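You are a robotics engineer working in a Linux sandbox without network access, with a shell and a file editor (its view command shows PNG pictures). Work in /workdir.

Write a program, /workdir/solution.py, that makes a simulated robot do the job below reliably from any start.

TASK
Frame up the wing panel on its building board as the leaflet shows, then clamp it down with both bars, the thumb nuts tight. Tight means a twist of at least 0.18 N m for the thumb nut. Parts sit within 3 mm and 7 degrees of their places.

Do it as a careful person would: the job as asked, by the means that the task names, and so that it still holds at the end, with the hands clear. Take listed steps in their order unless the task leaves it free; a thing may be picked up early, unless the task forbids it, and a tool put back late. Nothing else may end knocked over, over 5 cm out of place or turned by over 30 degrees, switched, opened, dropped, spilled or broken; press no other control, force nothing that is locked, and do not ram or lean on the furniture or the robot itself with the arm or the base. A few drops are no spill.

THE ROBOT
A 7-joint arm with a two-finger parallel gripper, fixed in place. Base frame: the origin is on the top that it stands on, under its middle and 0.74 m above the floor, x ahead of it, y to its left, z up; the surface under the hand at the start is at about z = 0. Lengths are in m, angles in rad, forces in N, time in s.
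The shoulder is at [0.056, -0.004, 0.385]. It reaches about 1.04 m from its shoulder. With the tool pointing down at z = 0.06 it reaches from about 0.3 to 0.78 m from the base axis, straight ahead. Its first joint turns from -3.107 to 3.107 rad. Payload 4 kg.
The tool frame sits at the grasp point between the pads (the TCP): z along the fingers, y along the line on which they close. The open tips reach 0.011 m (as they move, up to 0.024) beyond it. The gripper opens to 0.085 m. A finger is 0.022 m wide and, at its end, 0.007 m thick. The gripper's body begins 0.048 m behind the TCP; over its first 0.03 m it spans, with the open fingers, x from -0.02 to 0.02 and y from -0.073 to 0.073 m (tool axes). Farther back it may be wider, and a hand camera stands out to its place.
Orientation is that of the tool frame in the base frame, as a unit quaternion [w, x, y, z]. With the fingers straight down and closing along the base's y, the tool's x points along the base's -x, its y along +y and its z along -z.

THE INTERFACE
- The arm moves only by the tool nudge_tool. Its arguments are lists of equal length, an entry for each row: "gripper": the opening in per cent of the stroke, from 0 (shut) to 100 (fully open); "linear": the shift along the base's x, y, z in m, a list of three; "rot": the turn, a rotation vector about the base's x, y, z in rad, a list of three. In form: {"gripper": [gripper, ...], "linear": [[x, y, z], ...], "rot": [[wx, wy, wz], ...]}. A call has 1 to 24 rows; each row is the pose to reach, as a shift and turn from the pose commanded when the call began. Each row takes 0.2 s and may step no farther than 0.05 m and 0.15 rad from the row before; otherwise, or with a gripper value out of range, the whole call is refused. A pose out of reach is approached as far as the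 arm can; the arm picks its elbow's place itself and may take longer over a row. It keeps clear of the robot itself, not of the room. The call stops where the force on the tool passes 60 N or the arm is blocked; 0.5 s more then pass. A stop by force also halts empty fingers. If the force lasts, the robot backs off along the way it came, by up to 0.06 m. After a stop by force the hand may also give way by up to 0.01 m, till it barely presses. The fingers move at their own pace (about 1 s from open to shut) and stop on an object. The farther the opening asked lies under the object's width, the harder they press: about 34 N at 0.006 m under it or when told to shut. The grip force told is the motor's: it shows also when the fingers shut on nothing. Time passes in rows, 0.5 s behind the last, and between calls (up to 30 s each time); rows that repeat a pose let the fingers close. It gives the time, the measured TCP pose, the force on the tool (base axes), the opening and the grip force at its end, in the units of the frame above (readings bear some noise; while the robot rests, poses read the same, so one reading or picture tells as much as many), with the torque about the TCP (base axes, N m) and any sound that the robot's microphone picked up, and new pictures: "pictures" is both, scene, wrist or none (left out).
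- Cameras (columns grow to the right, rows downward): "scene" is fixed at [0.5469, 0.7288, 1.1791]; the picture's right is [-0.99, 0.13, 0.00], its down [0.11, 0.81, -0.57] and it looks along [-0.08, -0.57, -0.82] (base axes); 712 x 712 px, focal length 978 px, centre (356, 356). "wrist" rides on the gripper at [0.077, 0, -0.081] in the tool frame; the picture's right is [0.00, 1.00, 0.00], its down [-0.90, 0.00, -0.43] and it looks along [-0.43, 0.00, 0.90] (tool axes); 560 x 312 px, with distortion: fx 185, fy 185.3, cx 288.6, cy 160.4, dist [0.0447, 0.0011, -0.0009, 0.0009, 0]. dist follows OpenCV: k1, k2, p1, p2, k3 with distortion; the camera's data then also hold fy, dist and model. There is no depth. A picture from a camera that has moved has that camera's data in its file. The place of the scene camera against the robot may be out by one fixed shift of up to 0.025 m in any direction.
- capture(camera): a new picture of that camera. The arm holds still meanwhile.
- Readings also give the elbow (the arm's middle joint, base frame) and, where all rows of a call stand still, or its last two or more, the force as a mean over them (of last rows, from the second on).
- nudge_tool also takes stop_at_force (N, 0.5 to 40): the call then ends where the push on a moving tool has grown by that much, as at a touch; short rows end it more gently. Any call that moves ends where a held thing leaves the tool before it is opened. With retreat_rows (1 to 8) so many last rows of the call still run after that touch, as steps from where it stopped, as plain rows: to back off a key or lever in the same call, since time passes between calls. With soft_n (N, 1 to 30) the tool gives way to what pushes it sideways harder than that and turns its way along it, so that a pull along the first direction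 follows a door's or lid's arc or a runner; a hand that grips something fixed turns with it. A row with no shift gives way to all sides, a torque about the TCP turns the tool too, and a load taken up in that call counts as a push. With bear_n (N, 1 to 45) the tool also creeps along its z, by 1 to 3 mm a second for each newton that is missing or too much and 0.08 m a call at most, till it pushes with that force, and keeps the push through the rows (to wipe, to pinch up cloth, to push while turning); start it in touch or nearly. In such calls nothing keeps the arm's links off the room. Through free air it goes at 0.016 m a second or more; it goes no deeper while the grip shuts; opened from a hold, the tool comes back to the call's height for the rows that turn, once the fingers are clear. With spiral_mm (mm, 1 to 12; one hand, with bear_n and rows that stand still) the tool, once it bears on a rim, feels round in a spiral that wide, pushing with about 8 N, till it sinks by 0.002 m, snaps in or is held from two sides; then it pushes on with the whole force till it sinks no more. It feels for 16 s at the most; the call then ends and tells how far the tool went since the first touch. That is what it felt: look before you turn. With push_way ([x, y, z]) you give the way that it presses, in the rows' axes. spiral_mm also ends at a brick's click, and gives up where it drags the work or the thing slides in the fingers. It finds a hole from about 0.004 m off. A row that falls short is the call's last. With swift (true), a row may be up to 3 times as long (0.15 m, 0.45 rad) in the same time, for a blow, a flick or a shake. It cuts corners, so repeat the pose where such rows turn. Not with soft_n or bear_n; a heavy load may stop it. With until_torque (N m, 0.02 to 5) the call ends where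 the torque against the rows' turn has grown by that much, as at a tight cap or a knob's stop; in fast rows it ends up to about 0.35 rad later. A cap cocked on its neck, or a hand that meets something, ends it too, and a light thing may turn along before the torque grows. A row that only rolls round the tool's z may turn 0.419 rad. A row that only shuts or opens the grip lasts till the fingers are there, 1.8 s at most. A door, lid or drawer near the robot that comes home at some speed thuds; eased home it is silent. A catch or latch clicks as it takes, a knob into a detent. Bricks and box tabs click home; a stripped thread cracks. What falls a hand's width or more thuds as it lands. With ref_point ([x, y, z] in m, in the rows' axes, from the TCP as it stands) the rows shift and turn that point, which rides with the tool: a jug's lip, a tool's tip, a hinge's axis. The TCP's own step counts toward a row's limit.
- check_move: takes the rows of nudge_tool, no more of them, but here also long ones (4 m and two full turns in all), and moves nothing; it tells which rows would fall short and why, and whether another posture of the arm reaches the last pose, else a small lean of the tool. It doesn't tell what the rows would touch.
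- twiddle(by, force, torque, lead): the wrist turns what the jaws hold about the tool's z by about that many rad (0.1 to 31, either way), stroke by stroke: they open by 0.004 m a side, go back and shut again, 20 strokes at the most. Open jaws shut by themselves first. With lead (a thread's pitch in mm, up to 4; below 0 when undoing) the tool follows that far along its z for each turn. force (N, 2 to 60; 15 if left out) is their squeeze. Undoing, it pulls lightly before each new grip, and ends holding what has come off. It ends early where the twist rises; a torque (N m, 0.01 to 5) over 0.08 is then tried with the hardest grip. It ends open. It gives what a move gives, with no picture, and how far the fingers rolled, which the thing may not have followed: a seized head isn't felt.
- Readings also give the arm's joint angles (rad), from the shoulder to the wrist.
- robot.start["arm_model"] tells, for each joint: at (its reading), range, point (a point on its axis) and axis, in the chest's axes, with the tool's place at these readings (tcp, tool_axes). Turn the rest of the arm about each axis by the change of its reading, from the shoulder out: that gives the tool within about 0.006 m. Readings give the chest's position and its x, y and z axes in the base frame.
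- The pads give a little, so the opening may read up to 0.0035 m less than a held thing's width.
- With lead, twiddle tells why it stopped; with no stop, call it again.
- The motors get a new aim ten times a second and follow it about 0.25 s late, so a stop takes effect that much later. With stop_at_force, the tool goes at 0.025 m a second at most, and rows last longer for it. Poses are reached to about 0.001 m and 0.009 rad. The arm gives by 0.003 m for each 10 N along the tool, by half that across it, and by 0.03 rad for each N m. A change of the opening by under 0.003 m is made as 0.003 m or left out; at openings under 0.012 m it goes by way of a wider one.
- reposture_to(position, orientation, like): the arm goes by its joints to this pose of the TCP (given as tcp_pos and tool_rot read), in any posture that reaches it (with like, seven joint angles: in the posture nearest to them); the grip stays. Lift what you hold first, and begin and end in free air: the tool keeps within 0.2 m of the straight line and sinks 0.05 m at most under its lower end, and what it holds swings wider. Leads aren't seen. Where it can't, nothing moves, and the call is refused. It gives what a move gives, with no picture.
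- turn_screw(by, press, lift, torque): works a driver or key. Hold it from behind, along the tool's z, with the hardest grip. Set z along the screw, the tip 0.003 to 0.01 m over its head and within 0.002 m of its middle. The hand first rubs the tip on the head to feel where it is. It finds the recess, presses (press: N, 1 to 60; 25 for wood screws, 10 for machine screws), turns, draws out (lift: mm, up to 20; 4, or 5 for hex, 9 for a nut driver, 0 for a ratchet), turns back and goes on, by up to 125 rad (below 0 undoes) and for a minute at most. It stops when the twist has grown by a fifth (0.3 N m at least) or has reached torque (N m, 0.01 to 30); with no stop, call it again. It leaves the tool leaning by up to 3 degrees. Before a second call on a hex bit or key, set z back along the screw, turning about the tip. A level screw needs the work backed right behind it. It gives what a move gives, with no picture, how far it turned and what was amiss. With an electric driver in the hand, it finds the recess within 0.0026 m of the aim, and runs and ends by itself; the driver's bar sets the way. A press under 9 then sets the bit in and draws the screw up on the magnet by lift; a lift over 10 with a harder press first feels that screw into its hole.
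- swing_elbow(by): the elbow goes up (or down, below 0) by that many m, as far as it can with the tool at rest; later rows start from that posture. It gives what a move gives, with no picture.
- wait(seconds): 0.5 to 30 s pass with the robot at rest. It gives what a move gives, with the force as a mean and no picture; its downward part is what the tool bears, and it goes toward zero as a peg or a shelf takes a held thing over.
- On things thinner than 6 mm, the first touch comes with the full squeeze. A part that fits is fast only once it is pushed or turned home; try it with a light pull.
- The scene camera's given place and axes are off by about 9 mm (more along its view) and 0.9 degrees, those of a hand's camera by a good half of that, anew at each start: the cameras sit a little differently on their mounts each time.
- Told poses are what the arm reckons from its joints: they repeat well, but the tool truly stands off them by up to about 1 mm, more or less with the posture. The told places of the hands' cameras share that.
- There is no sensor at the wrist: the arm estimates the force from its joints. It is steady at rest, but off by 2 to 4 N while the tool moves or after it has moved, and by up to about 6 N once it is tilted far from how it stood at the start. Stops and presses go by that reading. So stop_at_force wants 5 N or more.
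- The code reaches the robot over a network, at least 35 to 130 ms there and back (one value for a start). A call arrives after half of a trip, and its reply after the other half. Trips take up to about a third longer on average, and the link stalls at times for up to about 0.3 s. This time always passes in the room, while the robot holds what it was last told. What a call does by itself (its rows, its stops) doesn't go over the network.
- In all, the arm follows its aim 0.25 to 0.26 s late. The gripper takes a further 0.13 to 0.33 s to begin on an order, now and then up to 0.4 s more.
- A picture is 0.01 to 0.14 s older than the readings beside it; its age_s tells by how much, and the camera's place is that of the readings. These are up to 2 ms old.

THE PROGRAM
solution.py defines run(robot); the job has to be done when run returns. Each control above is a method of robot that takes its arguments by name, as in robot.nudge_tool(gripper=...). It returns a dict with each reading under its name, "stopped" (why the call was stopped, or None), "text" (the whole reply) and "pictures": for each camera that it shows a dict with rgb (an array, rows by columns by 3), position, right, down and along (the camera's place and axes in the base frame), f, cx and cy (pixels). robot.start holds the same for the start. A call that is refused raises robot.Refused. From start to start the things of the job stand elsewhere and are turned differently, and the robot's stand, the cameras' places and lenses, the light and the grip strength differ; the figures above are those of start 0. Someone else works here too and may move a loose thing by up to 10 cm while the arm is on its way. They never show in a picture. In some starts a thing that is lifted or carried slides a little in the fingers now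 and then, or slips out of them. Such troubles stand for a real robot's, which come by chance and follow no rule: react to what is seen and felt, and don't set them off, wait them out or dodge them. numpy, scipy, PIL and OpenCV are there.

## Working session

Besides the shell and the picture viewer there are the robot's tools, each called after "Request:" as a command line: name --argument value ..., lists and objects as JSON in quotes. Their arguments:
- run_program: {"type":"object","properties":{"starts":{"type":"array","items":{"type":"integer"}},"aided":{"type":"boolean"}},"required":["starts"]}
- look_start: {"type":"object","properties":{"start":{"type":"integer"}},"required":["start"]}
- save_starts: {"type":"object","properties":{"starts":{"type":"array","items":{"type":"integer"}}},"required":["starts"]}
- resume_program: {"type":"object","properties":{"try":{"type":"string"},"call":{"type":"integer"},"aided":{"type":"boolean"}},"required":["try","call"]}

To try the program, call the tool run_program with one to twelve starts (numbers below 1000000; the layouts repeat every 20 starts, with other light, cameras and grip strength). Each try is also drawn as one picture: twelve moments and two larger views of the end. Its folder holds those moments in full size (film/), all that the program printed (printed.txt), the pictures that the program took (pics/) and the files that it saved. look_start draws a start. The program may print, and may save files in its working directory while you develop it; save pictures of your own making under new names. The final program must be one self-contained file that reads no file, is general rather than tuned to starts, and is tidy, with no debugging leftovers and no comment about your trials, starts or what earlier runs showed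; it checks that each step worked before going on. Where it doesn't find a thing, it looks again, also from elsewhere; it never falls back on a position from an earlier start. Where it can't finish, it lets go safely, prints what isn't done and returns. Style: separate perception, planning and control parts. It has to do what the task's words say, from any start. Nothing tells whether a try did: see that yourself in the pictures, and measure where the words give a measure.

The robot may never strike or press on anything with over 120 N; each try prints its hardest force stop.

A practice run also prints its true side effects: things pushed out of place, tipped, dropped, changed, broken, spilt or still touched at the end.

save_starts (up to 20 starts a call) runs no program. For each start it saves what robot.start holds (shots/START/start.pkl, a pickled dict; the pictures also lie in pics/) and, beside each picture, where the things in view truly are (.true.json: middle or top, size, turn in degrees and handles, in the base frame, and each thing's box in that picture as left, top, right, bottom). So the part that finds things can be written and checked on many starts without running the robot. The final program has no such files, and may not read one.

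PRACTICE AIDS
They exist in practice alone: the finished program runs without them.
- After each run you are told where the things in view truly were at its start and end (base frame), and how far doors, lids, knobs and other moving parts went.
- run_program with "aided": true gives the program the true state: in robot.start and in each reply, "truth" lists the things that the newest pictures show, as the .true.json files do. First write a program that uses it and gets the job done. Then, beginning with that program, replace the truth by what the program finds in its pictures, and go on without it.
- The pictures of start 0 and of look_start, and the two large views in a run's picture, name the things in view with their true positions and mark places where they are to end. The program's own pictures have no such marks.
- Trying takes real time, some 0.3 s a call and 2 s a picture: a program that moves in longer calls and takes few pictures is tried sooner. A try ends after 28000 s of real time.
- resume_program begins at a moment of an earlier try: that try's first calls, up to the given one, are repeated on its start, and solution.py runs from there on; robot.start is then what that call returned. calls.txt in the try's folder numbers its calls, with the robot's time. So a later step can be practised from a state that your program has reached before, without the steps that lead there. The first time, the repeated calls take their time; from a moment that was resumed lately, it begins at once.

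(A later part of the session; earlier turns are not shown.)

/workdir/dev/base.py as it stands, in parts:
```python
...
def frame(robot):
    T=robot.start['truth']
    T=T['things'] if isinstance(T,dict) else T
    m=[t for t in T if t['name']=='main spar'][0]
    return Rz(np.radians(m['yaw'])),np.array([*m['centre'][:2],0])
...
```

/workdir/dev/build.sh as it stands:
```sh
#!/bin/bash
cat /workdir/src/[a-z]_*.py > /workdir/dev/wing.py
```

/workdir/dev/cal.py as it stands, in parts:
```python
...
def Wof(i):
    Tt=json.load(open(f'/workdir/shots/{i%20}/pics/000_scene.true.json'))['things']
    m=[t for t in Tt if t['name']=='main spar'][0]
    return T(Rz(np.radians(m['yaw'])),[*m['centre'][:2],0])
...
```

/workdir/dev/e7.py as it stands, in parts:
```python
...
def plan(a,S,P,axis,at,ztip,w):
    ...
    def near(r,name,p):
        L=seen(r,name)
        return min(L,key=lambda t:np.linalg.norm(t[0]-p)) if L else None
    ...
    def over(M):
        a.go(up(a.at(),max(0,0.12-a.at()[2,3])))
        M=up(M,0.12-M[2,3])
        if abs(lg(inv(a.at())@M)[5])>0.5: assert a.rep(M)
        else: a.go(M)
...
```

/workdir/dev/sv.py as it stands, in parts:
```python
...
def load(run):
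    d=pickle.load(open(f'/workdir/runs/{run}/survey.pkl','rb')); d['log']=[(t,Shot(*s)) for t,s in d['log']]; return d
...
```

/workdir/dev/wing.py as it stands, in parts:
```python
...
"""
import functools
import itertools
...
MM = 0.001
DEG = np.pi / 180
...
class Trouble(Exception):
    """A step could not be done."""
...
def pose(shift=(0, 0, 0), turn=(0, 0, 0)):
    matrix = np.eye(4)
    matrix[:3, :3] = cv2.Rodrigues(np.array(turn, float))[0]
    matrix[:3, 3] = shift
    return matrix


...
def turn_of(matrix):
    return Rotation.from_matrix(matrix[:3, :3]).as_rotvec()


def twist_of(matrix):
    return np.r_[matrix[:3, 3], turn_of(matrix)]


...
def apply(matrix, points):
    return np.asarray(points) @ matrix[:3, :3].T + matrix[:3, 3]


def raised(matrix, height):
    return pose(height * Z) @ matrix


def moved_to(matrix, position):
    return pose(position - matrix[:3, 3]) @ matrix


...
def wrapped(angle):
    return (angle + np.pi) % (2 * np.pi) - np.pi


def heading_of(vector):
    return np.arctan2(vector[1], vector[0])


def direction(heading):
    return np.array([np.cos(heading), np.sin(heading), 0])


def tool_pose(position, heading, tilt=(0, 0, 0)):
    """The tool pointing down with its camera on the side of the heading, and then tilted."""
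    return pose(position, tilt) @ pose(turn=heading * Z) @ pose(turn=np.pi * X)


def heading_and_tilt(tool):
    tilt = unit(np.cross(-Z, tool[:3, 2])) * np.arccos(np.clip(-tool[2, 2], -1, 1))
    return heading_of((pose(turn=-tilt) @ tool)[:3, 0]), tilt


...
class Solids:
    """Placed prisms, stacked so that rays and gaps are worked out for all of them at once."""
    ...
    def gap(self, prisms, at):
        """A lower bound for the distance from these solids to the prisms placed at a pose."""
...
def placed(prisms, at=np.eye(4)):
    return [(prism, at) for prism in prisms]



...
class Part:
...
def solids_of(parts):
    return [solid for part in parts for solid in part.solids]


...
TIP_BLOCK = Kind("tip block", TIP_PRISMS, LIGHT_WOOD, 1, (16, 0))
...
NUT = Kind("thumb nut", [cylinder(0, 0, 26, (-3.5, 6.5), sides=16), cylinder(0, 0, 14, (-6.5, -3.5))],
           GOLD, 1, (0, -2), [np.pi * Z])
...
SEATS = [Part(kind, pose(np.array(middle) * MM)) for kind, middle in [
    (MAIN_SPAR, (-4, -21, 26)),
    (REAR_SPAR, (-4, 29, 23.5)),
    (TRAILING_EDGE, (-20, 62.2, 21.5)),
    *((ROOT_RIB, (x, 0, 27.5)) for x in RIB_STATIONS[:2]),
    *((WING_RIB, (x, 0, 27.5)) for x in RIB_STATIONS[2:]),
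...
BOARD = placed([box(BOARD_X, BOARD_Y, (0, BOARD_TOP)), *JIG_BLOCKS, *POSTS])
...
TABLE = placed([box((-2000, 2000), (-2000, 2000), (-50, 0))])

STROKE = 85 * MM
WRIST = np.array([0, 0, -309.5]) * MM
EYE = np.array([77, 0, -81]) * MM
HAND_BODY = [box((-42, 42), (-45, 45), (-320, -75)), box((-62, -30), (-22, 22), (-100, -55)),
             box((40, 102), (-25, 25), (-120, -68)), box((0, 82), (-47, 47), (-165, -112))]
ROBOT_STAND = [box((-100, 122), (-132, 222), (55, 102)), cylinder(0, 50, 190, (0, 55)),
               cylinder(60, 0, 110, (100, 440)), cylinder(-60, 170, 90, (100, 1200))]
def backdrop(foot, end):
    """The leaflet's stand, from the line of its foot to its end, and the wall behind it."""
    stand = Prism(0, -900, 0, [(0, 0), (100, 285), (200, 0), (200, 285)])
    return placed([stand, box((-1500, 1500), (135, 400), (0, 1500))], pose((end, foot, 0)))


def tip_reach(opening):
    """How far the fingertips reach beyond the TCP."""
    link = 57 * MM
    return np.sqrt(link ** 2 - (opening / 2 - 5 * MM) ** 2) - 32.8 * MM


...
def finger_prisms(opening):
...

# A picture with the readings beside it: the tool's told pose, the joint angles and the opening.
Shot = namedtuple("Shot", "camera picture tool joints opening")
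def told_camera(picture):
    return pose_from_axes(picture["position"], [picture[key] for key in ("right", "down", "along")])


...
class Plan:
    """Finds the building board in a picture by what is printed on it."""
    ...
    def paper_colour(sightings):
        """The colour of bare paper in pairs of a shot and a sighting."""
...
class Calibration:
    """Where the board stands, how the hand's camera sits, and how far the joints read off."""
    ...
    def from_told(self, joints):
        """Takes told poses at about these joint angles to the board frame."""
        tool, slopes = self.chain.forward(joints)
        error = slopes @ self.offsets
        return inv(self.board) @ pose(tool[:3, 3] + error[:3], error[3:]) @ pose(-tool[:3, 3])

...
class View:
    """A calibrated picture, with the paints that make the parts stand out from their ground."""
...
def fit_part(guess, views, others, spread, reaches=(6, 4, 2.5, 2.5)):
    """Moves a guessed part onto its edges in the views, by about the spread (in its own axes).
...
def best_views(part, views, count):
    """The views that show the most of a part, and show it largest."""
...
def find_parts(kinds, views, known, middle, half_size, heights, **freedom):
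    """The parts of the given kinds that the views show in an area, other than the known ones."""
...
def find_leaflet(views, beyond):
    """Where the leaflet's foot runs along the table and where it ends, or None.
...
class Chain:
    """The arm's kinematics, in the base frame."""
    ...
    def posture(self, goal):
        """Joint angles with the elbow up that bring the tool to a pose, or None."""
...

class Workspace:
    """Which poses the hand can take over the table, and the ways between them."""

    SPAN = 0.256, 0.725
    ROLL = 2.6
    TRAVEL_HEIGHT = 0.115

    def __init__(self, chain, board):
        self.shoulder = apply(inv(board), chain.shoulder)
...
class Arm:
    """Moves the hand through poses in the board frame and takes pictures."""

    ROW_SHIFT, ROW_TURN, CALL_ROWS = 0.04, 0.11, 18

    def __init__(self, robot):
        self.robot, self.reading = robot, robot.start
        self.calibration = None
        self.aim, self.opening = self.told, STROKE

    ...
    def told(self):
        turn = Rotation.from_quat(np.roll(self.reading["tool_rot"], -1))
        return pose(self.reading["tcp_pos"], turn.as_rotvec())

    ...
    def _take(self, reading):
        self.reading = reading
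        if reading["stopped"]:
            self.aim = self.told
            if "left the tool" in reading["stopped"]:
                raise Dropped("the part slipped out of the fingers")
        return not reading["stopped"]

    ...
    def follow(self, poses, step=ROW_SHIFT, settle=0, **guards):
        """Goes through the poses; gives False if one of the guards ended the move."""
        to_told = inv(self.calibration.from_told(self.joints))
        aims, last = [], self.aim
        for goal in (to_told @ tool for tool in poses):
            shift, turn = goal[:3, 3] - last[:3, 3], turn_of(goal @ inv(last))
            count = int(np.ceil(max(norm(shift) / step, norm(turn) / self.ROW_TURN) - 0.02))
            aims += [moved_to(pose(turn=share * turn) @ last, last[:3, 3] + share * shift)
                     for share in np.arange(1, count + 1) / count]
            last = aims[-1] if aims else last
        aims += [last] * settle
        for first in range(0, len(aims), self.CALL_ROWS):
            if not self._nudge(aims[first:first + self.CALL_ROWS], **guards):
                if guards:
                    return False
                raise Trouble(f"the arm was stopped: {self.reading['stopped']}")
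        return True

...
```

```bash
cd /workdir/src; python - <<'E'
s=open('d_planning.py').read()
a=s.index('class Workspace')
s=s[:a]+'''def misfit(part, seat):
    """How far the ends of a part are from where they belong, and by how much it is turned."""
    kind = part.kind
    if kind is NUT:
        return norm(part.middle - seat.middle), np.arccos(min(part.pose[2, 2], 1))
    return min((norm(apply(part.pose @ twin, kind.ends) - apply(seat.pose, kind.ends), axis=1).max(),
                norm(turn_of(inv(seat.pose) @ part.pose @ twin))) for twin in kind.symmetries)


def grip_on(kind, spot, heading, lean):
    """The tool's pose in a part's frame, with the pads down to a spot and leaning along themselves."""
    depth = kind.height / 2 - spot[2]
    sine, cosine = abs(np.sin(lean)) + 1e-9, np.cos(lean)
    inset = (min(depth / sine, FINGER_WIDTH) * cosine - depth * sine / cosine) / 2
    low_side = -X if lean > 0 else X
    corner = tool_pose(spot, heading) @ pose(inset * low_side, lean * Y)
    return corner @ pose(-FINGER_WIDTH / 2 * low_side - tip_reach(kind.width) * Z)


# grip is the tool's pose in the frame of the held part; pick is its pose as the fingers shut.
Grasp = namedtuple("Grasp", "grip pick opening")


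class Workspace:
    """Which poses the hand can take over the table, and the ways between them."""

    SPAN = 0.256, 0.725
    ROLL = 2.6
    TRAVEL_HEIGHT = 0.1
    SIGHT = np.array([-np.sin(10 * DEG), 0, np.cos(10 * DEG)])

    def __init__(self, chain, board, leaflet):
        self.shoulder = apply(inv(board), chain.shoulder)
        self.leaflet = leaflet
        self.fixtures = Solids(placed(ROBOT_STAND, inv(board)) + backdrop(*leaflet))

    def is_on_table(self, point):
        foot, end = self.leaflet
        return point[1] < foot - 5 * MM or point[0] > end

    def stretch(self, tool):
        """The wrist's distance and bearing from the shoulder, and the hand's roll on the arm."""
        wrist = apply(tool, WRIST) - self.shoulder
        bearing = heading_of(wrist)
        return norm(wrist), bearing, wrapped(heading_and_tilt(tool)[0] - bearing)

    def reaches(self, tool):
        span, _, roll = self.stretch(tool)
        return self.SPAN[0] < span < self.SPAN[1] and abs(roll) < self.ROLL

    def is_clear(self, tool, opening, margin=8 * MM):
        return self.fixtures.gap(HAND_BODY + finger_prisms(opening), tool) > margin

    def viewpoint(self, target, heading, tilt, distance):
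        """A pose that looks at a target, as near to a heading and tilt as the arm can, or None."""
        outward = np.cross(-Z, direction(heading_of(target - self.shoulder)))
        options = itertools.product(np.arange(-40, 66, 5), np.arange(-150, 181, 30), (0, 0.04, 0.1))
        for lean, turn, back in sorted(options, key=lambda o: abs(o[0]) + abs(o[1]) / 4 + 300 * o[2]):
            tool = tool_pose(target, heading + turn * DEG, tilt + lean * DEG * outward)
            tool = tool @ pose(-EYE - (distance + back) * self.SIGHT)
            if tool[2, 3] > self.TRAVEL_HEIGHT and self.reaches(tool) and self.is_clear(tool, STROKE):
                return tool
        return None

    def sweep(self, start, goal, last_joint):
        """Poses from start to goal: straight, unless that would fold or wind up the arm."""
        (span, bearing, roll), (end_span, end_bearing, end_roll) = map(self.stretch, (start, goal))
        (heading, tilt), (_, end_tilt) = map(heading_and_tilt, (start, goal))
        if abs(roll) > self.ROLL - 0.4 and abs(last_joint) > 1.5:
            roll = last_joint + wrapped(roll - last_joint)
        turn = end_roll - roll + wrapped(end_bearing - bearing)
        shift = goal[:3, 3] - start[:3, 3]
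        count = int(max(norm(shift) / 0.036, (abs(turn) + norm(end_tilt - tilt)) / 0.1)) + 1
        least_span = min(span, end_span, self.SPAN[0] + 0.01)
        poses = []
        for share in np.arange(1, count) / count:
            tool = tool_pose(start[:3, 3] + share * shift, heading + share * turn,
                             tilt + share * (end_tilt - tilt))
            wrist = apply(tool, WRIST) - self.shoulder
            missing = np.sqrt(max(least_span ** 2 - wrist[2] ** 2, 0)) - norm(wrist[:2])
            poses.append(pose(max(missing, 0) * direction(heading_of(wrist))) @ tool)
        return poses + [goal]

    def route(self, start, goal, opening, last_joint):
        """Poses that lead up from the start, across and down to the goal."""
        for height in self.TRAVEL_HEIGHT + np.arange(0, 0.26, 0.05):
            first, last = (raised(tool, max(height - tool[2, 3], 0)) for tool in (start, goal))
            hub = moved_to(last, np.array([0, 0, max(height, last[2, 3])]))
            direct = self.sweep(first, last, last_joint)
            for across in (direct, self.sweep(first, hub, last_joint) + self.sweep(hub, last, 0)):
                if all(self.is_clear(tool, opening, 2 * MM) for tool in across[1:]):
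                    return [first, *across, goal]
        raise Trouble("there is no clear way for the hand")

    def holds(self, part, most_lean):
        """Ways to take a part by its sides, the plainest first, as a grip and a picking pose."""
        kind = part.kind
        along = np.eye(3)[kind.along]
        is_round = kind is NUT
        headings = heading_of(along) + np.arange(0, 360, 15 if is_round else 180) * DEG
        rolls = {h: abs(self.stretch(part.pose @ tool_pose(kind.hold, h))[2]) for h in headings}
        leans = [lean for lean in np.arange(-50, 51, 2.5) if abs(lean) <= most_lean]
        slides = [0] if is_round else [0, 3, -3, 6, -6, 12, -12, 24, -24, 38, -38]
        skews = [0] if is_round else [0, 3, -3, 6, -6, 9, -9]

        def cost(option):
            heading, lean, slide, rise, skew = option
            return 4 * rolls[heading] + abs(lean) + abs(slide) + 4 * rise + 6 * abs(skew)

        for option in sorted(itertools.product(headings, leans, slides, (0, 2, 4), skews), key=cost):
            heading, lean, slide, rise, skew = option
            spot = kind.hold + (slide * along + rise * Z) * MM
            if kind.height / 2 - spot[2] > 4 * MM and abs(spot @ along) < kind.length / 3:
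                grip = grip_on(kind, spot, heading, lean * DEG)
                yield grip, part.pose @ pose(spot, skew * DEG * along) @ pose(-spot) @ grip

    def grasp(self, part, others, goals, most_lean=50):
        """A grasp that can take the part and leave it at one of the goals; and that goal."""
        things = Solids(TABLE + BOARD + solids_of(others))
        width = round(part.kind.width, 3)

        def can_go(tool):
            return self.reaches(tool) and self.reaches(moved_to(tool, np.r_[tool[:2, 3], 0.1]))

        def has_room(tool, opening):
            return things.gap(finger_prisms(opening), tool) > 0.6 * MM and self.is_clear(tool, opening)

        for grip, pick in self.holds(part, most_lean):
            if can_go(pick):
                for spare, goal in itertools.product((11 * MM, 7 * MM, 4 * MM), goals):
                    if (can_go(goal @ grip) and has_room(pick, width + spare)
                            and has_room(goal @ grip, width + min(spare, 7 * MM))):
                        return Grasp(grip, pick, width + spare), goal
        return None, None

'''
open('d_planning.py','w').write(s)
s=open('b_kit.py').read()
s=s.replace("STROKE = 85 * MM\n","STROKE, FINGER_WIDTH = 85 * MM, 22 * MM\n")
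open('b_kit.py','w').write(s)
E
cat > e_control.py <<'E'

# ======================================================================================
# Control
# ======================================================================================

class Dropped(Trouble):
    """The part is not in the fingers."""


class FellShort(Trouble):
    """The arm did not get to its aim."""


class Arm:
    """Moves the hand through poses in the board frame."""

    ROW_SHIFT, ROW_TURN, CALL_ROWS = 0.04, 0.11, 18

    def __init__(self, robot):
        self.robot, self.reading = robot, robot.start
        self.chain = Chain(robot.start)
        self.calibration = self.space = None
        self.aim, self.opening = self.told, STROKE

    @property
    def told(self):
        turn = Rotation.from_quat(np.roll(self.reading["tool_rot"], -1))
        return pose(self.reading["tcp_pos"], turn.as_rotvec())

    @property
    def joints(self):
        return np.array(self.reading["joint angles"])

    @property
    def tool(self):
        return self.calibration.from_told(self.joints) @ self.told

    @property
    def width(self):
        return self.reading["width"]

    def shoot(self, camera="wrist"):
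        picture = self.robot.capture(camera=camera)["pictures"][camera]
        return Shot(camera, picture, self.told, self.joints, self.width)

    def _take(self, reading, aim=None):
        """Takes in the reply to a move; gives False if the move was stopped."""
        self.reading, stopped = reading, reading["stopped"]
        self.aim = self.told if stopped or aim is None else aim
        if stopped and "left the tool" in stopped:
            raise Dropped("it slipped out of the fingers")
        return not stopped

    def _nudge(self, aims, **guards):
        reading = self.robot.nudge_tool(
            gripper=[100 * self.opening / STROKE] * len(aims),
            linear=[(aim[:3, 3] - self.aim[:3, 3]).tolist() for aim in aims],
            rot=[turn_of(aim @ inv(self.aim)).tolist() for aim in aims], **guards)
        return self._take(reading, None if "bear_n" in guards else aims[-1])

    def follow(self, poses, step=ROW_SHIFT, settle=0, **guards):
        """Goes through the poses; gives False if one of the guards ended the move."""
        to_told = inv(self.calibration.from_told(self.joints))
        aims, last = [], self.aim
        for goal in (to_told @ tool for tool in poses):
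            shift, turn = goal[:3, 3] - last[:3, 3], turn_of(goal @ inv(last))
            count = int(np.ceil(max(norm(shift) / step, norm(turn) / self.ROW_TURN) - 0.002))
            aims += [moved_to(pose(turn=share * turn) @ last, last[:3, 3] + share * shift)
                     for share in np.arange(1, count + 1) / count]
            last = aims[-1] if aims else last
        aims += [last] * settle
        for first in range(0, len(aims), self.CALL_ROWS):
            if not self._nudge(aims[first:first + self.CALL_ROWS], **guards):
                if guards:
                    return False
                raise Trouble(f"the arm was stopped: {self.reading['stopped']}")
            lag = twist_of(inv(self.aim) @ self.told)
            if norm(lag[:3]) > 0.012 or norm(lag[3:]) > 0.07:
                self.aim = self.told
                raise FellShort("the arm fell short of its aim")
        return True

    def travel(self, goal):
        """Goes to a pose by way of the free air over the table."""
        try:
            self.follow(self.space.route(self.tool, goal, self.opening, self.joints[-1]), settle=1)
        except FellShort:
            self.unwind()
            self.follow(self.space.route(self.tool, goal, self.opening, self.joints[-1]), settle=1)

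    def unwind(self):
        """Rises and takes an easy posture over the board."""
        rise = max(0.3 - self.tool[2, 3], 0)
        with contextlib.suppress(FellShort):
            self.follow([raised(self.tool, rise)])
        bearing = heading_of(-self.space.shoulder)
        goal = self.calibration.board @ tool_pose((0, 0, 0.3), bearing)
        self._take(self.robot.reposture_to(
            position=goal[:3, 3].tolist(), like=self.chain.posture(goal).tolist(),
            orientation=np.roll(Rotation.from_matrix(goal[:3, :3]).as_quat(), 1).tolist()), goal)

    def lift_elbow(self):
        if abs(self.joints[2]) > 0.5:
            self._take(self.robot.swing_elbow(by=0.3), self.aim)

    def settle_at(self, goal):
        """Goes straight to a pose nearby and takes out what the readings show to be amiss."""
        for attempt in range(4):
            self.follow([goal], step=0.02, settle=1)
            shift = self.calibration.board[:3, :3] @ (goal - self.tool)[:3, 3]
            turn = turn_of(goal @ inv(self.tool))
            if np.abs(shift).max() < 0.6 * MM and np.abs(turn).max() < 0.005:
                return
            self.aim = self.told

    def touch(self, goal, force=9):
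        """Creeps to a pose, or until it meets something; gives how far it stays off."""
        self.follow([goal], step=3 * MM, stop_at_force=force)
        return norm((self.tool - goal)[:3, 3])

    def rub(self, shifts, force):
        """Presses down while it goes through level shifts from where it stands."""
        here = self.tool
        self.follow([pose(shift) @ here for shift in shifts], step=2 * MM, settle=1,
                    bear_n=force, push_way=[0, 0, -1])

    def set_opening(self, opening):
        self.opening = float(np.clip(opening, 0, STROKE))
        self._nudge([self.aim] * 2)

    def twiddle(self, **settings):
        self._take(self.robot.twiddle(**settings))
        self.opening = round(self.width, 3)
        return self.reading["text"]

E
cat > f_lookout.py <<'E'

class Lookout:
    """Takes the camera round, and keeps track of where the parts are."""

    # Looks at the empty board: where along it, the camera's side, and its tilt to that side.
    BOARD_LOOKS = [(-0.1, 180, 0), (0.03, 180, -22), (0.03, 180, 22), (0.1, 135, 0), (0.1, 90, 0),
                   (0, 90, 20), (-0.1, 90, 0), (-0.1, 45, 0), (-0.03, 0, 22), (-0.03, 0, -15),
                   (0.1, 0, 0)]
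    # Looks at the table all round the board: where, and the camera's side.
    TABLE_LOOKS = [(0.24, 0.05, 90), (0.33, 0.05, 90), (0.36, -0.03, 0), (0.44, 0.05, 90),
                   (0.44, 0.21, 90), (0.39, 0.32, 0), (0.33, 0.33, 90), (0.32, 0.21, 90),
                   (0.19, 0.21, 90), (0.05, 0.21, 90), (-0.09, 0.21, 90), (-0.22, 0.2, 90),
                   (-0.34, 0.18, 90), (-0.34, 0.05, 90), (-0.24, 0.05, 90)]
    TABLE_AREA = (0.04, 0.14), (0.52, 0.3)
    # The room left to the leaflet until it has been seen: the line of its foot, and its end.
    LEAFLET_ROOM = 0.28, 0.27
    HEIGHTS = np.arange(6, 27, 4) * MM
    ANY_HEIGHTS = np.arange(2, 59, 4) * MM
    ANY_ROLLS = np.array([0, 90, -90, 45, -45, 135, -135, 180]) * DEG

    def __init__(self, arm):
        self.arm, self.plan = arm, Plan()
        self.parts, self.table_views = [], []

    def view(self, camera="wrist"):
        return View(self.arm.shoot(camera), self.arm.calibration)

    def others(self, part):
        return [other for other in self.parts if other is not part]

    def shots_of(self, looks):
        """A shot for each target, heading, tilt and distance that the arm can get to."""
        for target, heading, tilt, distance in looks:
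            goal = self.arm.space.viewpoint(np.array(target), heading, np.array(tilt), distance)
            if goal is not None:
                self.arm.lift_elbow()
                self.arm.travel(goal)
                yield self.arm.shoot()

    def views_of(self, looks):
        return [View(shot, self.arm.calibration) for shot in self.shots_of(looks)]

    def find_board(self):
        """Finds the board roughly, in either camera; gives the scene camera's shot and sighting."""
        arm, yaws = self.arm, np.arange(0, 360, 4) * DEG
        for camera in ("scene", "wrist", "scene", "wrist"):
            shot = arm.shoot(camera)
            seen = self.plan.search(shot.picture, told_camera(shot.picture), (0.35, 0), 0.45, yaws)
            if seen:
                board = told_camera(shot.picture) @ inv(seen.camera)
                return pose((*board[:2, 3], 0), heading_of(board[:3, 0]) * Z)
        raise Trouble("the building board was not found")

    def calibrate(self):
        """Finds the board and the cameras' true places; gives the shots that were taken."""
        arm = self.arm
        calibration = arm.calibration = Calibration(arm.chain, self.find_board())
        arm.space = Workspace(arm.chain, calibration.board, self.LEAFLET_ROOM)
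        looks = [((0, 0, 0), 90 * DEG, 0 * Z, 0.33)] + [
            ((x, 0.01, 0), side * DEG, tilt * DEG * direction((side + 90) * DEG), 0.2)
            for x, side, tilt in self.BOARD_LOOKS]
        shots, sightings = [], []
        for shot in self.shots_of(looks):
            shots.append(shot)
            sightings += self.sight_board(shot, 0.03 if sightings else 0.09)
            if sightings:
                calibration.fit(sightings)
                arm.space = Workspace(arm.chain, calibration.board, self.LEAFLET_ROOM)
        if len(sightings) < 6:
            raise Trouble("the building board was not seen well enough")
        for shot in self.shots_of(((x, y, 0), side * DEG, 0 * Z, 0.21) for x, y, side in self.TABLE_LOOKS):
            shots.append(shot)
            sightings += self.sight_board(shot, 0.015)
        misses = calibration.fit(sightings)
        calibration.fit([pair for pair, miss in zip(sightings, misses) if miss < 3 * MM])
        calibration.white["wrist"] = self.plan.paper_colour(sightings)
        shot = arm.shoot("scene")
        camera = inv(calibration.board) @ told_camera(shot.picture)
        seen = self.plan.search(shot.picture, camera, (0, 0), 0.08, np.array([-4, 0, 4]) * DEG)
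        if seen:
            calibration.scene_camera = seen.camera
            calibration.white["scene"] = self.plan.paper_colour([(shot, seen)])
        return shots

    def sight_board(self, shot, radius):
        seen = self.plan.search(shot.picture, self.arm.calibration.camera(shot), (0, 0), radius,
                                np.array([-4, 0, 4]) * DEG, (-0.01, 0, 0.01))
        return [(shot, seen)] if seen else []

    def survey(self):
        """Finds the board, the leaflet and the parts."""
        arm = self.arm
        views = self.table_views = [View(shot, arm.calibration) for shot in self.calibrate()]
        leaflet = find_leaflet(views, self.LEAFLET_ROOM[0] - 0.03) or self.LEAFLET_ROOM
        arm.space = Workspace(arm.chain, arm.calibration.board, leaflet)
        kinds = list(dict.fromkeys(seat.kind for seat in SEATS))
        found = find_parts(kinds, views, [], *self.TABLE_AREA, self.HEIGHTS)
        self.parts = [part for part in found if arm.space.is_on_table(part.middle)]
        for part in self.parts:
            part.pose = fit_part(part, best_views(part, views, 9), self.others(part),
                                 [2 * MM] * 3 + [0.5 * DEG] * 2 + [DEG], (2.5, 2.5)).part.pose

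    def search(self, kind, known, near):
        """Looks for a part of a kind that is not among the known ones: near a spot, then all over."""
        freedom = dict(rolls=self.ANY_ROLLS if kind.along else (0,), sway=12 * DEG)
        views = []
        for radius in (0.05, 0.12):
            spots = [np.r_[near[:2], 0] + radius * direction(angle * DEG) for angle in (0, 90, 180, 270)]
            views += self.views_of((spot, 90 * DEG, 0 * Z, 0.22) for spot in spots)
            found = self.on_table(find_parts([kind], views, known, near[:2], (0.3, 0.22),
                                             self.ANY_HEIGHTS, **freedom))
            if found:
                return found
        for turn, distance in ((0, 0.21), (45, 0.26)):
            views += self.views_of(((x, y, 0), (side + turn) * DEG, 0 * Z, distance)
                                   for x, y, side in self.TABLE_LOOKS + [(x, -0.05, 90) for x in (-0.15, 0, 0.15)])
            found = self.on_table(find_parts([kind], views, known, *self.TABLE_AREA,
                                             self.ANY_HEIGHTS, **freedom))
            if found:
                return found
        raise Trouble(f"no {kind.name} was found")

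    def on_table(self, parts):
        return [part for part in parts if self.arm.space.is_on_table(part.middle)]

    def inspect(self, part):
        """Views of a part from both sides, at both ends if it is long."""
        kind = part.kind
        along = part.pose[:3, kind.along]
        reach = max(kind.length / 2 - 0.06, 0)
        heading = heading_of(self.arm.tool[:3, 0])
        return self.views_of((part.middle + side * reach * along, heading, side * 22 * DEG * along, 0.17)
                             for side in (1, -1))

    def locate(self, part, views=()):
        """Finds out where a part is now, by looking where it should be, and then further afield."""
        views = [*views, *self.inspect(part)]
        spread = [3 * MM] * 3 + list(np.full(3, 3 * MM / max(part.kind.length / 2, 0.04)))
        fit = fit_part(part, views, self.others(part), spread)
        if fit.support > 0.6 and fit.matches > 20:
            part.pose = fit.part.pose
        else:
            found = self.search(part.kind, self.others(part), part.middle)
            part.pose = min(found, key=lambda other: norm(other.middle - part.middle)).pose

E
cat > g_builder.py <<'E'

class Builder:
    """Puts the parts in their seats, one by one."""

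    HOVER = 24 * MM
    ATTEMPTS = 8

    def __init__(self, robot):
        self.arm = Arm(robot)
        self.lookout = Lookout(self.arm)
        self.seated = []

    def build(self, seats):
        for seat in seats:
            self.install(seat)

    def choose(self, seat):
        """The loose part of the seat's kind that lies nearest to it."""
        lookout = self.lookout
        loose = [p for p in lookout.parts if p.kind is seat.kind and p not in self.seated]
        if not loose:
            loose = lookout.search(seat.kind, lookout.parts, seat.middle)
            lookout.parts += loose
        return min(loose, key=lambda part: norm(part.middle - seat.middle))

    def install(self, seat):
        part = self.choose(seat)
        for _ in range(self.ATTEMPTS):
            try:
                self.bring(part, seat)
            except Dropped:
                self.withdraw(self.arm.opening)
            self.lookout.locate(part, [self.lookout.view()])
            distance, angle = misfit(part, seat)
            if distance < 2 * MM and angle < 5 * DEG:
                part.pose = seat.pose
                self.seated.append(part)
                return
        raise Trouble(f"the {seat.kind.name} would not go home")

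    def withdraw(self, opening):
        """Opens the fingers and lifts them clear."""
        self.arm.set_opening(opening)
        tool = self.arm.tool
        self.arm.follow([raised(tool, max(self.arm.space.TRAVEL_HEIGHT - tool[2, 3], 0))], step=0.02)

    def pick(self, part, goals, **limits):
        """Takes up a part so that it can go to one of the goals; gives the grip and that goal."""
        arm, lookout, kind = self.arm, self.lookout, part.kind
        for _ in range(3):
            grasp, goal = arm.space.grasp(part, lookout.others(part), goals, **limits)
            if grasp is None:
                raise Trouble(f"the {kind.name} cannot be taken from where it lies")
            arm.lift_elbow()
            arm.opening = grasp.opening
            arm.travel(grasp.pick @ pose(-0.03 * Z))
            spread = [2 * MM, 2 * MM, 0.3 * MM, 0.2 * DEG, 0.2 * DEG, 2 * MM / max(kind.length, 0.1)]
            fit = fit_part(part, [lookout.view()], lookout.others(part), spread)
            if fit.support > 0.5 and fit.matches > 10:
                break
            lookout.locate(part)
        pick = fit.part.pose @ inv(part.pose) @ grasp.pick
        part.pose = fit.part.pose
        arm.settle_at(pick @ pose(-0.02 * Z))
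        if arm.touch(pick) > 2 * MM:
            raise Dropped("the fingers met something on the way")
        arm.set_opening(0)
        if not kind.width - 4.5 * MM < arm.width < kind.width + 2 * MM or arm.width < 0.3 * MM:
            arm.opening = grasp.opening
            raise Dropped("the fingers did not shut on it")
        slip = apply(inv(pick), arm.tool[:3, 3])
        return grasp.grip @ pose((slip[0], 0, slip[2])), goal

    def held(self, part, grip):
        """The grip as the camera shows it."""
        arm, kind = self.arm, part.kind
        part.pose = arm.tool @ inv(grip)
        if arm.width < 0.3 * MM:
            raise Dropped("the fingers are empty")
        spread = np.array([0.1 * MM, 0.1 * MM, 1 * MM, 0.05 * DEG, 0.05 * DEG, 0.05 * DEG])
        spread[kind.along], spread[3 + kind.across] = 2 * MM, 0.5 * DEG
        fit = fit_part(part, [self.lookout.view()], self.lookout.others(part), spread)
        return inv(fit.part.pose) @ arm.tool

    def bring(self, part, seat):
        arm, kind = self.arm, part.kind
        drop = 7 * MM if kind is TIP_BLOCK else 0
        goals = [raised(seat.pose @ twin, drop) for twin in kind.symmetries]
        grip, goal = self.pick(part, goals)
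        try:
            arm.travel(raised(goal @ grip, self.HOVER - drop))
            grip = self.held(part, grip)
            arm.settle_at(raised(goal @ grip, self.HOVER - drop))
            if drop:
                arm.touch(goal @ grip)
            elif arm.touch(raised(goal @ grip, -2 * MM)) > 3 * MM:
                arm.rub([1.3 * MM * direction(angle) for angle in np.arange(8) * np.pi / 4] + [0 * Z], 8)
        finally:
            part.pose = arm.tool @ inv(grip)
        self.withdraw(kind.width + 7 * MM)
        part.pose = seat.pose if drop else part.pose

E
cat > ../dev/m2.py <<'E'

# ---------------- dev ----------------
import pickle, os, sys, time, traceback
np.set_printoptions(precision=1,suppress=True,linewidth=200)
LOG=open('log.txt','w'); SHOTS=[]; STATE={}
def say(*a): print(*a,file=LOG,flush=True)
NAMES={'trailing edge':'trailing edge strip','leading edge':'leading edge strip','tip block':'wing tip block'}
def truth_of(part,reading):
    t=reading.get('truth')
    if not t: return None
    t=t['things'] if isinstance(t,dict) else t
    TB=STATE['TB']; L=[(apply(inv(TB),x['centre']),x['yaw']-np.degrees(heading_of(TB[:3,0])),x['tilt']) for x in t if x['name']==NAMES.get(part.kind.name,part.kind.name)]
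    return min(L,key=lambda x:norm(x[0]-part.middle)) if L else None
def vs(part,at=None):
    at=part.pose if at is None else at
    t=truth_of(Part(part.kind,at),STATE.get('cap',{}))
    if t is None: return ''
    return 'true-est %s yaw %.1f tilt %.1f'%((t[0]-at[:3,3])*1000,(t[1]-np.degrees(heading_of(at[:3,0]))+90)%180-90,t[2])
def tw(m): 
    t=twist_of(m); return np.r_[t[:3]*1000,np.degrees(t[3:])]
def wrap(cls,name,after):
    f=getattr(cls,name) if cls else globals()[name]
    def g(*a,**k):
        r=f(*a,**k); after(r,*a,**k); return r
    setattr(cls,name,g) if cls else globals().__setitem__(name,g)
class Spy:
    def __init__(s,r): s.r=r; s.start=r.start; s.Refused=r.Refused; s.n=0
    def __getattr__(s,n):
        def f(**k):
            r=getattr(s.r,n)(**k); s.n+=1; STATE['n']=s.n
            if n=='capture': STATE['cap']=r
            elif r['stopped'] and 'stop_at_force' not in k or n in('twiddle','reposture_to'): say('   !',n,r['stopped'],r['text'][:400] if n=='twiddle' else '')
            return r
        return f
def spy(B):
    def shot(r,*a,**k): SHOTS.append((STATE.get('tag'),tuple(r),STATE['cap'].get('truth'),[(p.kind.name,p.pose) for p in B.lookout.parts]))
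    wrap(Arm,'shoot',shot)
    def fitted(r,guess,views,*a,**k):
        who=sys._getframe(2).f_code.co_name
        if who not in('survey','identify','<listcomp>'): say('   fit',who,'#%d'%(len(SHOTS)-1),'%.2f %d'%(r.support,r.matches),tw(inv(guess.pose)@r.part.pose),vs(r.part))
    wrap(None,'fit_part',fitted)
    wrap(Arm,'touch',lambda r,a,goal,*x,**k: say('   touch',(a.tool-goal)[:3,3]*1000,np.array(a.reading['force']),'stop' if a.reading['stopped'] else '','call',STATE['n']))
    wrap(Arm,'rub',lambda r,a,*x,**k: say('   rub',a.tool[:3,3]*1000,np.array(a.reading['force'])))
    wrap(Arm,'settle_at',lambda r,a,goal: say('   settled',tw(pose(-goal[:3,3])@a.tool@inv(goal)@pose(goal[:3,3])),a.joints))
    wrap(Workspace,'grasp',lambda r,s,p,*a,**k: say('   grasp',p.middle*1000,None if r[0] is None else (np.round(r[0].grip[:3,3]*1000,1),np.degrees(heading_and_tilt(r[0].pick)[0]).round(),np.degrees(heading_and_tilt(r[0].pick)[1]),round(r[0].opening,3))))
    wrap(None,'misfit',lambda r,p,s: say('   misfit %.1f %.1f'%(r[0]*1000,np.degrees(r[1])),tw(inv(s.pose)@p.pose),'| seat',vs(p,s.pose)))
    wrap(Lookout,'search',lambda r,*a: say('   SEARCH',[tw(p.pose) for p in r]))
    f=Builder.install
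    def install(s,seat):
        i=SEATS.index(seat); STATE['tag']=i; dump(B,'state%d.pkl'%i); say(i,seat.kind.name,'call',STATE.get('n'),'t',s.arm.reading['time_s']); f(s,seat)
    Builder.install=install
def dump(B,name):
    c=B.arm.calibration
    pickle.dump(dict(cal={k:v for k,v in c.__dict__.items() if k!='chain'},leaflet=B.arm.space.leaflet,parts=[(p.kind.name,p.pose,p in B.seated) for p in B.lookout.parts],aim=B.arm.aim,opening=B.arm.opening,start={k:v for k,v in STATE['start'].items() if k not in('pictures','truth')},TB=STATE['TB'],n=STATE.get('n')),open(name,'wb'))
def restore(B,name):
    d=pickle.load(open(name,'rb')); K={s.kind.name:s.kind for s in SEATS}; a=B.arm
    a.chain=Chain(d['start']); a.calibration=Calibration(a.chain,None); a.calibration.__dict__.update(d['cal']); a.space=Workspace(a.chain,a.calibration.board,d['leaflet'])
    a.aim,a.opening=d['aim'],d['opening']; STATE.update(TB=d['TB'],start=d['start'])
    for n,p,s in d['parts']:
        B.lookout.parts.append(Part(K[n],p)); B.seated+=[B.lookout.parts[-1]]*s
    S=pickle.load(open(os.path.dirname(name)+'/shots.pkl','rb'))
    B.lookout.table_views=[View(Shot(*s[1]),a.calibration) for s in S if s[0] is None and s[1][0]=='wrist'][:27]
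def run(robot):
    robot=Spy(robot); B=Builder(robot); spy(B); STATE['start']=robot.start; first=0
    try:
        if RESUME: restore(B,'/workdir/runs/%s/state%d.pkl'%RESUME); first=RESUME[1]
        else:
            B.lookout.survey(); sys.path.insert(0,'/workdir/dev'); import cal
            STATE['TB']=cal.Wof(int(os.getcwd().split('start')[-1])%20)@pose([0.0043,-0.1735,0]) if robot.start.get('truth') else B.arm.calibration.board
            say('found',len(B.lookout.parts),'leaflet',np.array(B.arm.space.leaflet)*1000,'board',tw(inv(STATE['TB'])@B.arm.calibration.board))
        DEV(B,first)
    except Exception as e:
        say(traceback.format_exc()); print('FAILED at',STATE.get('tag'),repr(e))
    finally:
        pickle.dump(SHOTS,open('shots.pkl','wb'))
        if B.arm.space: STATE.setdefault('TB',np.eye(4)); dump(B,'stateend.pkl')
E
cd ../dev; sed -i 's/^import functools/import contextlib\nimport functools/' ../src/a_geometry.py; cat > mk.sh <<'E'
#!/bin/bash
# usage: mk.sh devfile
cd /workdir/dev; bash build.sh; cat wing.py m2.py $1 > ../solution.py; python -m py_compile ../solution.py
E
cat > d1.py <<'E'
RESUME=None
def DEV(B,first): B.build(SEATS[first:15])
E
bash mk.sh d1.py; grep -n "def Wof" -A6 cal.py
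```

```text
3:def Wof(i):
4-    Tt=json.load(open(f'/workdir/shots/{i%20}/pics/000_scene.true.json'))['things']
5-    m=[t for t in Tt if t['name']=='main spar'][0]
6-    return T(Rz(np.radians(m['yaw'])),[*m['centre'][:2],0])
7-def calib(S,start,ci=0):
8-    S=[s for s in S if s['cam']=='wrist']
9-    TB0=Wof(start)@se(np.array([0.0045,-0.1735,0,0,0,0]))
```

Request:
run_program --starts '[0,9]' --aided true

```text
start 0: the program ran to its end; ended at 301 s after 214 calls; force stops 0; side effects: none; picture: runs/014_start0/film.png
truly, at the start (base frame, m): leading edge strip middle [0.496, -0.086, 0.017], turned -135.0 degrees; main spar middle [0.501, -0.114, 0.02], turned -135.0 degrees; rear spar middle [0.517, -0.129, 0.018], turned -135.0 degrees; top stringer middle [0.544, -0.134, 0.016], turned -135.0 degrees; trailing edge strip middle [0.565, -0.155, 0.016], turned -135.0 degrees; root rib middle [0.627, 0.214, 0.018], turned -135.0 degrees; root rib middle [0.589, 0.176, 0.018], turned -135.0 degrees; wing rib middle [0.646, 0.233, 0.018], turned -135.0 degrees; wing rib middle [0.608, 0.195, 0.018], turned -135.0 degrees; wing rib middle [0.57, 0.157, 0.018], turned -135.0 degrees; wing rib middle [0.225, -0.188, 0.018], turned -135.0 degrees; wing rib middle [0.206, -0.207, 0.018], turned -135.0 degrees; wing rib middle [0.187, -0.226, 0.018], turned -135.0 degrees; wing rib middle [0.168, -0.246, 0.018], turned -135.0 degrees; wing rib middle [0.149, -0.265, 0.018], turned -135.0 degrees; wing tip block middle [0.311, -0.3, 0.017], turned -135.0 degrees
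truly, at the end (base frame, m): leading edge strip middle [0.496, -0.086, 0.017], turned -135.0 degrees; main spar middle [0.372, 0.031, 0.028], turned -135.0 degrees; rear spar middle [0.517, -0.129, 0.018], turned -135.0 degrees; top stringer middle [0.544, -0.134, 0.016], turned -135.0 degrees; trailing edge strip middle [0.565, -0.155, 0.016], turned -135.0 degrees; root rib middle [0.627, 0.214, 0.018], turned -135.0 degrees; root rib middle [0.589, 0.176, 0.018], turned -135.0 degrees; wing rib middle [0.646, 0.233, 0.018], turned -135.0 degrees; wing rib middle [0.608, 0.195, 0.018], turned -135.0 degrees; wing rib middle [0.57, 0.157, 0.018], turned -135.0 degrees; wing rib middle [0.225, -0.188, 0.018], turned -135.0 degrees; wing rib middle [0.206, -0.207, 0.018], turned -135.0 degrees; wing rib middle [0.187, -0.226, 0.018], turned -135.0 degrees; wing rib middle [0.168, -0.246, 0.018], turned -135.0 degrees; wing rib middle [0.149, -0.265, 0.018], turned -135.0 degrees; wing tip block middle [0.311, -0.3, 0.017], turned -135.0 degrees
FAILED at 0 Trouble('the main spar would not go home')

start 9: the program ran to its end; ended at 178 s after 112 calls; force stops 0; side effects: none; picture: runs/014_start9/film.png
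truly, at the start (base frame, m): leading edge strip middle [0.34, -0.362, 0.017], turned 180.0 degrees; main spar middle [0.324, -0.385, 0.02], turned 180.0 degrees; rear spar middle [0.324, -0.407, 0.018], turned 180.0 degrees; top stringer middle [0.34, -0.429, 0.016], turned 180.0 degrees; trailing edge strip middle [0.34, -0.459, 0.016], turned 180.0 degrees; root rib middle [0.645, -0.243, 0.018], turned 180.0 degrees; root rib middle [0.591, -0.242, 0.018], turned 180.0 degrees; wing rib middle [0.672, -0.243, 0.018], turned 180.0 degrees; wing rib middle [0.618, -0.243, 0.018], turned 180.0 degrees; wing rib middle [0.564, -0.242, 0.018], turned 180.0 degrees; wing rib middle [0.076, -0.242, 0.018], turned 180.0 degrees; wing rib middle [0.049, -0.242, 0.018], turned 180.0 degrees; wing rib middle [0.022, -0.242, 0.018], turned 180.0 degrees; wing rib middle [-0.005, -0.242, 0.018], turned 180.0 degrees; wing rib middle [-0.032, -0.242, 0.018], turned 180.0 degrees; wing tip block middle [0.056, -0.382, 0.017], turned 177.0 degrees
truly, at the end (base frame, m): leading edge strip middle [0.34, -0.362, 0.017], turned 180.0 degrees; main spar middle [0.324, -0.191, 0.026], turned 180.0 degrees; rear spar middle [0.324, -0.399, 0.018], turned 178.0 degrees; top stringer middle [0.34, -0.429, 0.016], turned 180.0 degrees; trailing edge strip middle [0.34, -0.459, 0.016], turned 180.0 degrees; root rib middle [0.645, -0.243, 0.018], turned 180.0 degrees; root rib middle [0.591, -0.242, 0.018], turned 180.0 degrees; wing rib middle [0.672, -0.243, 0.018], turned 180.0 degrees; wing rib middle [0.618, -0.243, 0.018], turned 180.0 degrees; wing rib middle [0.564, -0.242, 0.018], turned 180.0 degrees; wing rib middle [0.076, -0.242, 0.018], turned 180.0 degrees; wing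 rib middle [0.049, -0.242, 0.018], turned 180.0 degrees; wing rib middle [0.022, -0.242, 0.018], turned 180.0 degrees; wing rib middle [-0.005, -0.242, 0.018], turned 180.0 degrees; wing rib middle [-0.032, -0.242, 0.018], turned 180.0 degrees; wing tip block middle [0.056, -0.382, 0.017], turned 177.0 degrees
FAILED at 1 Trouble('the rear spar cannot be taken from where it lies')
```

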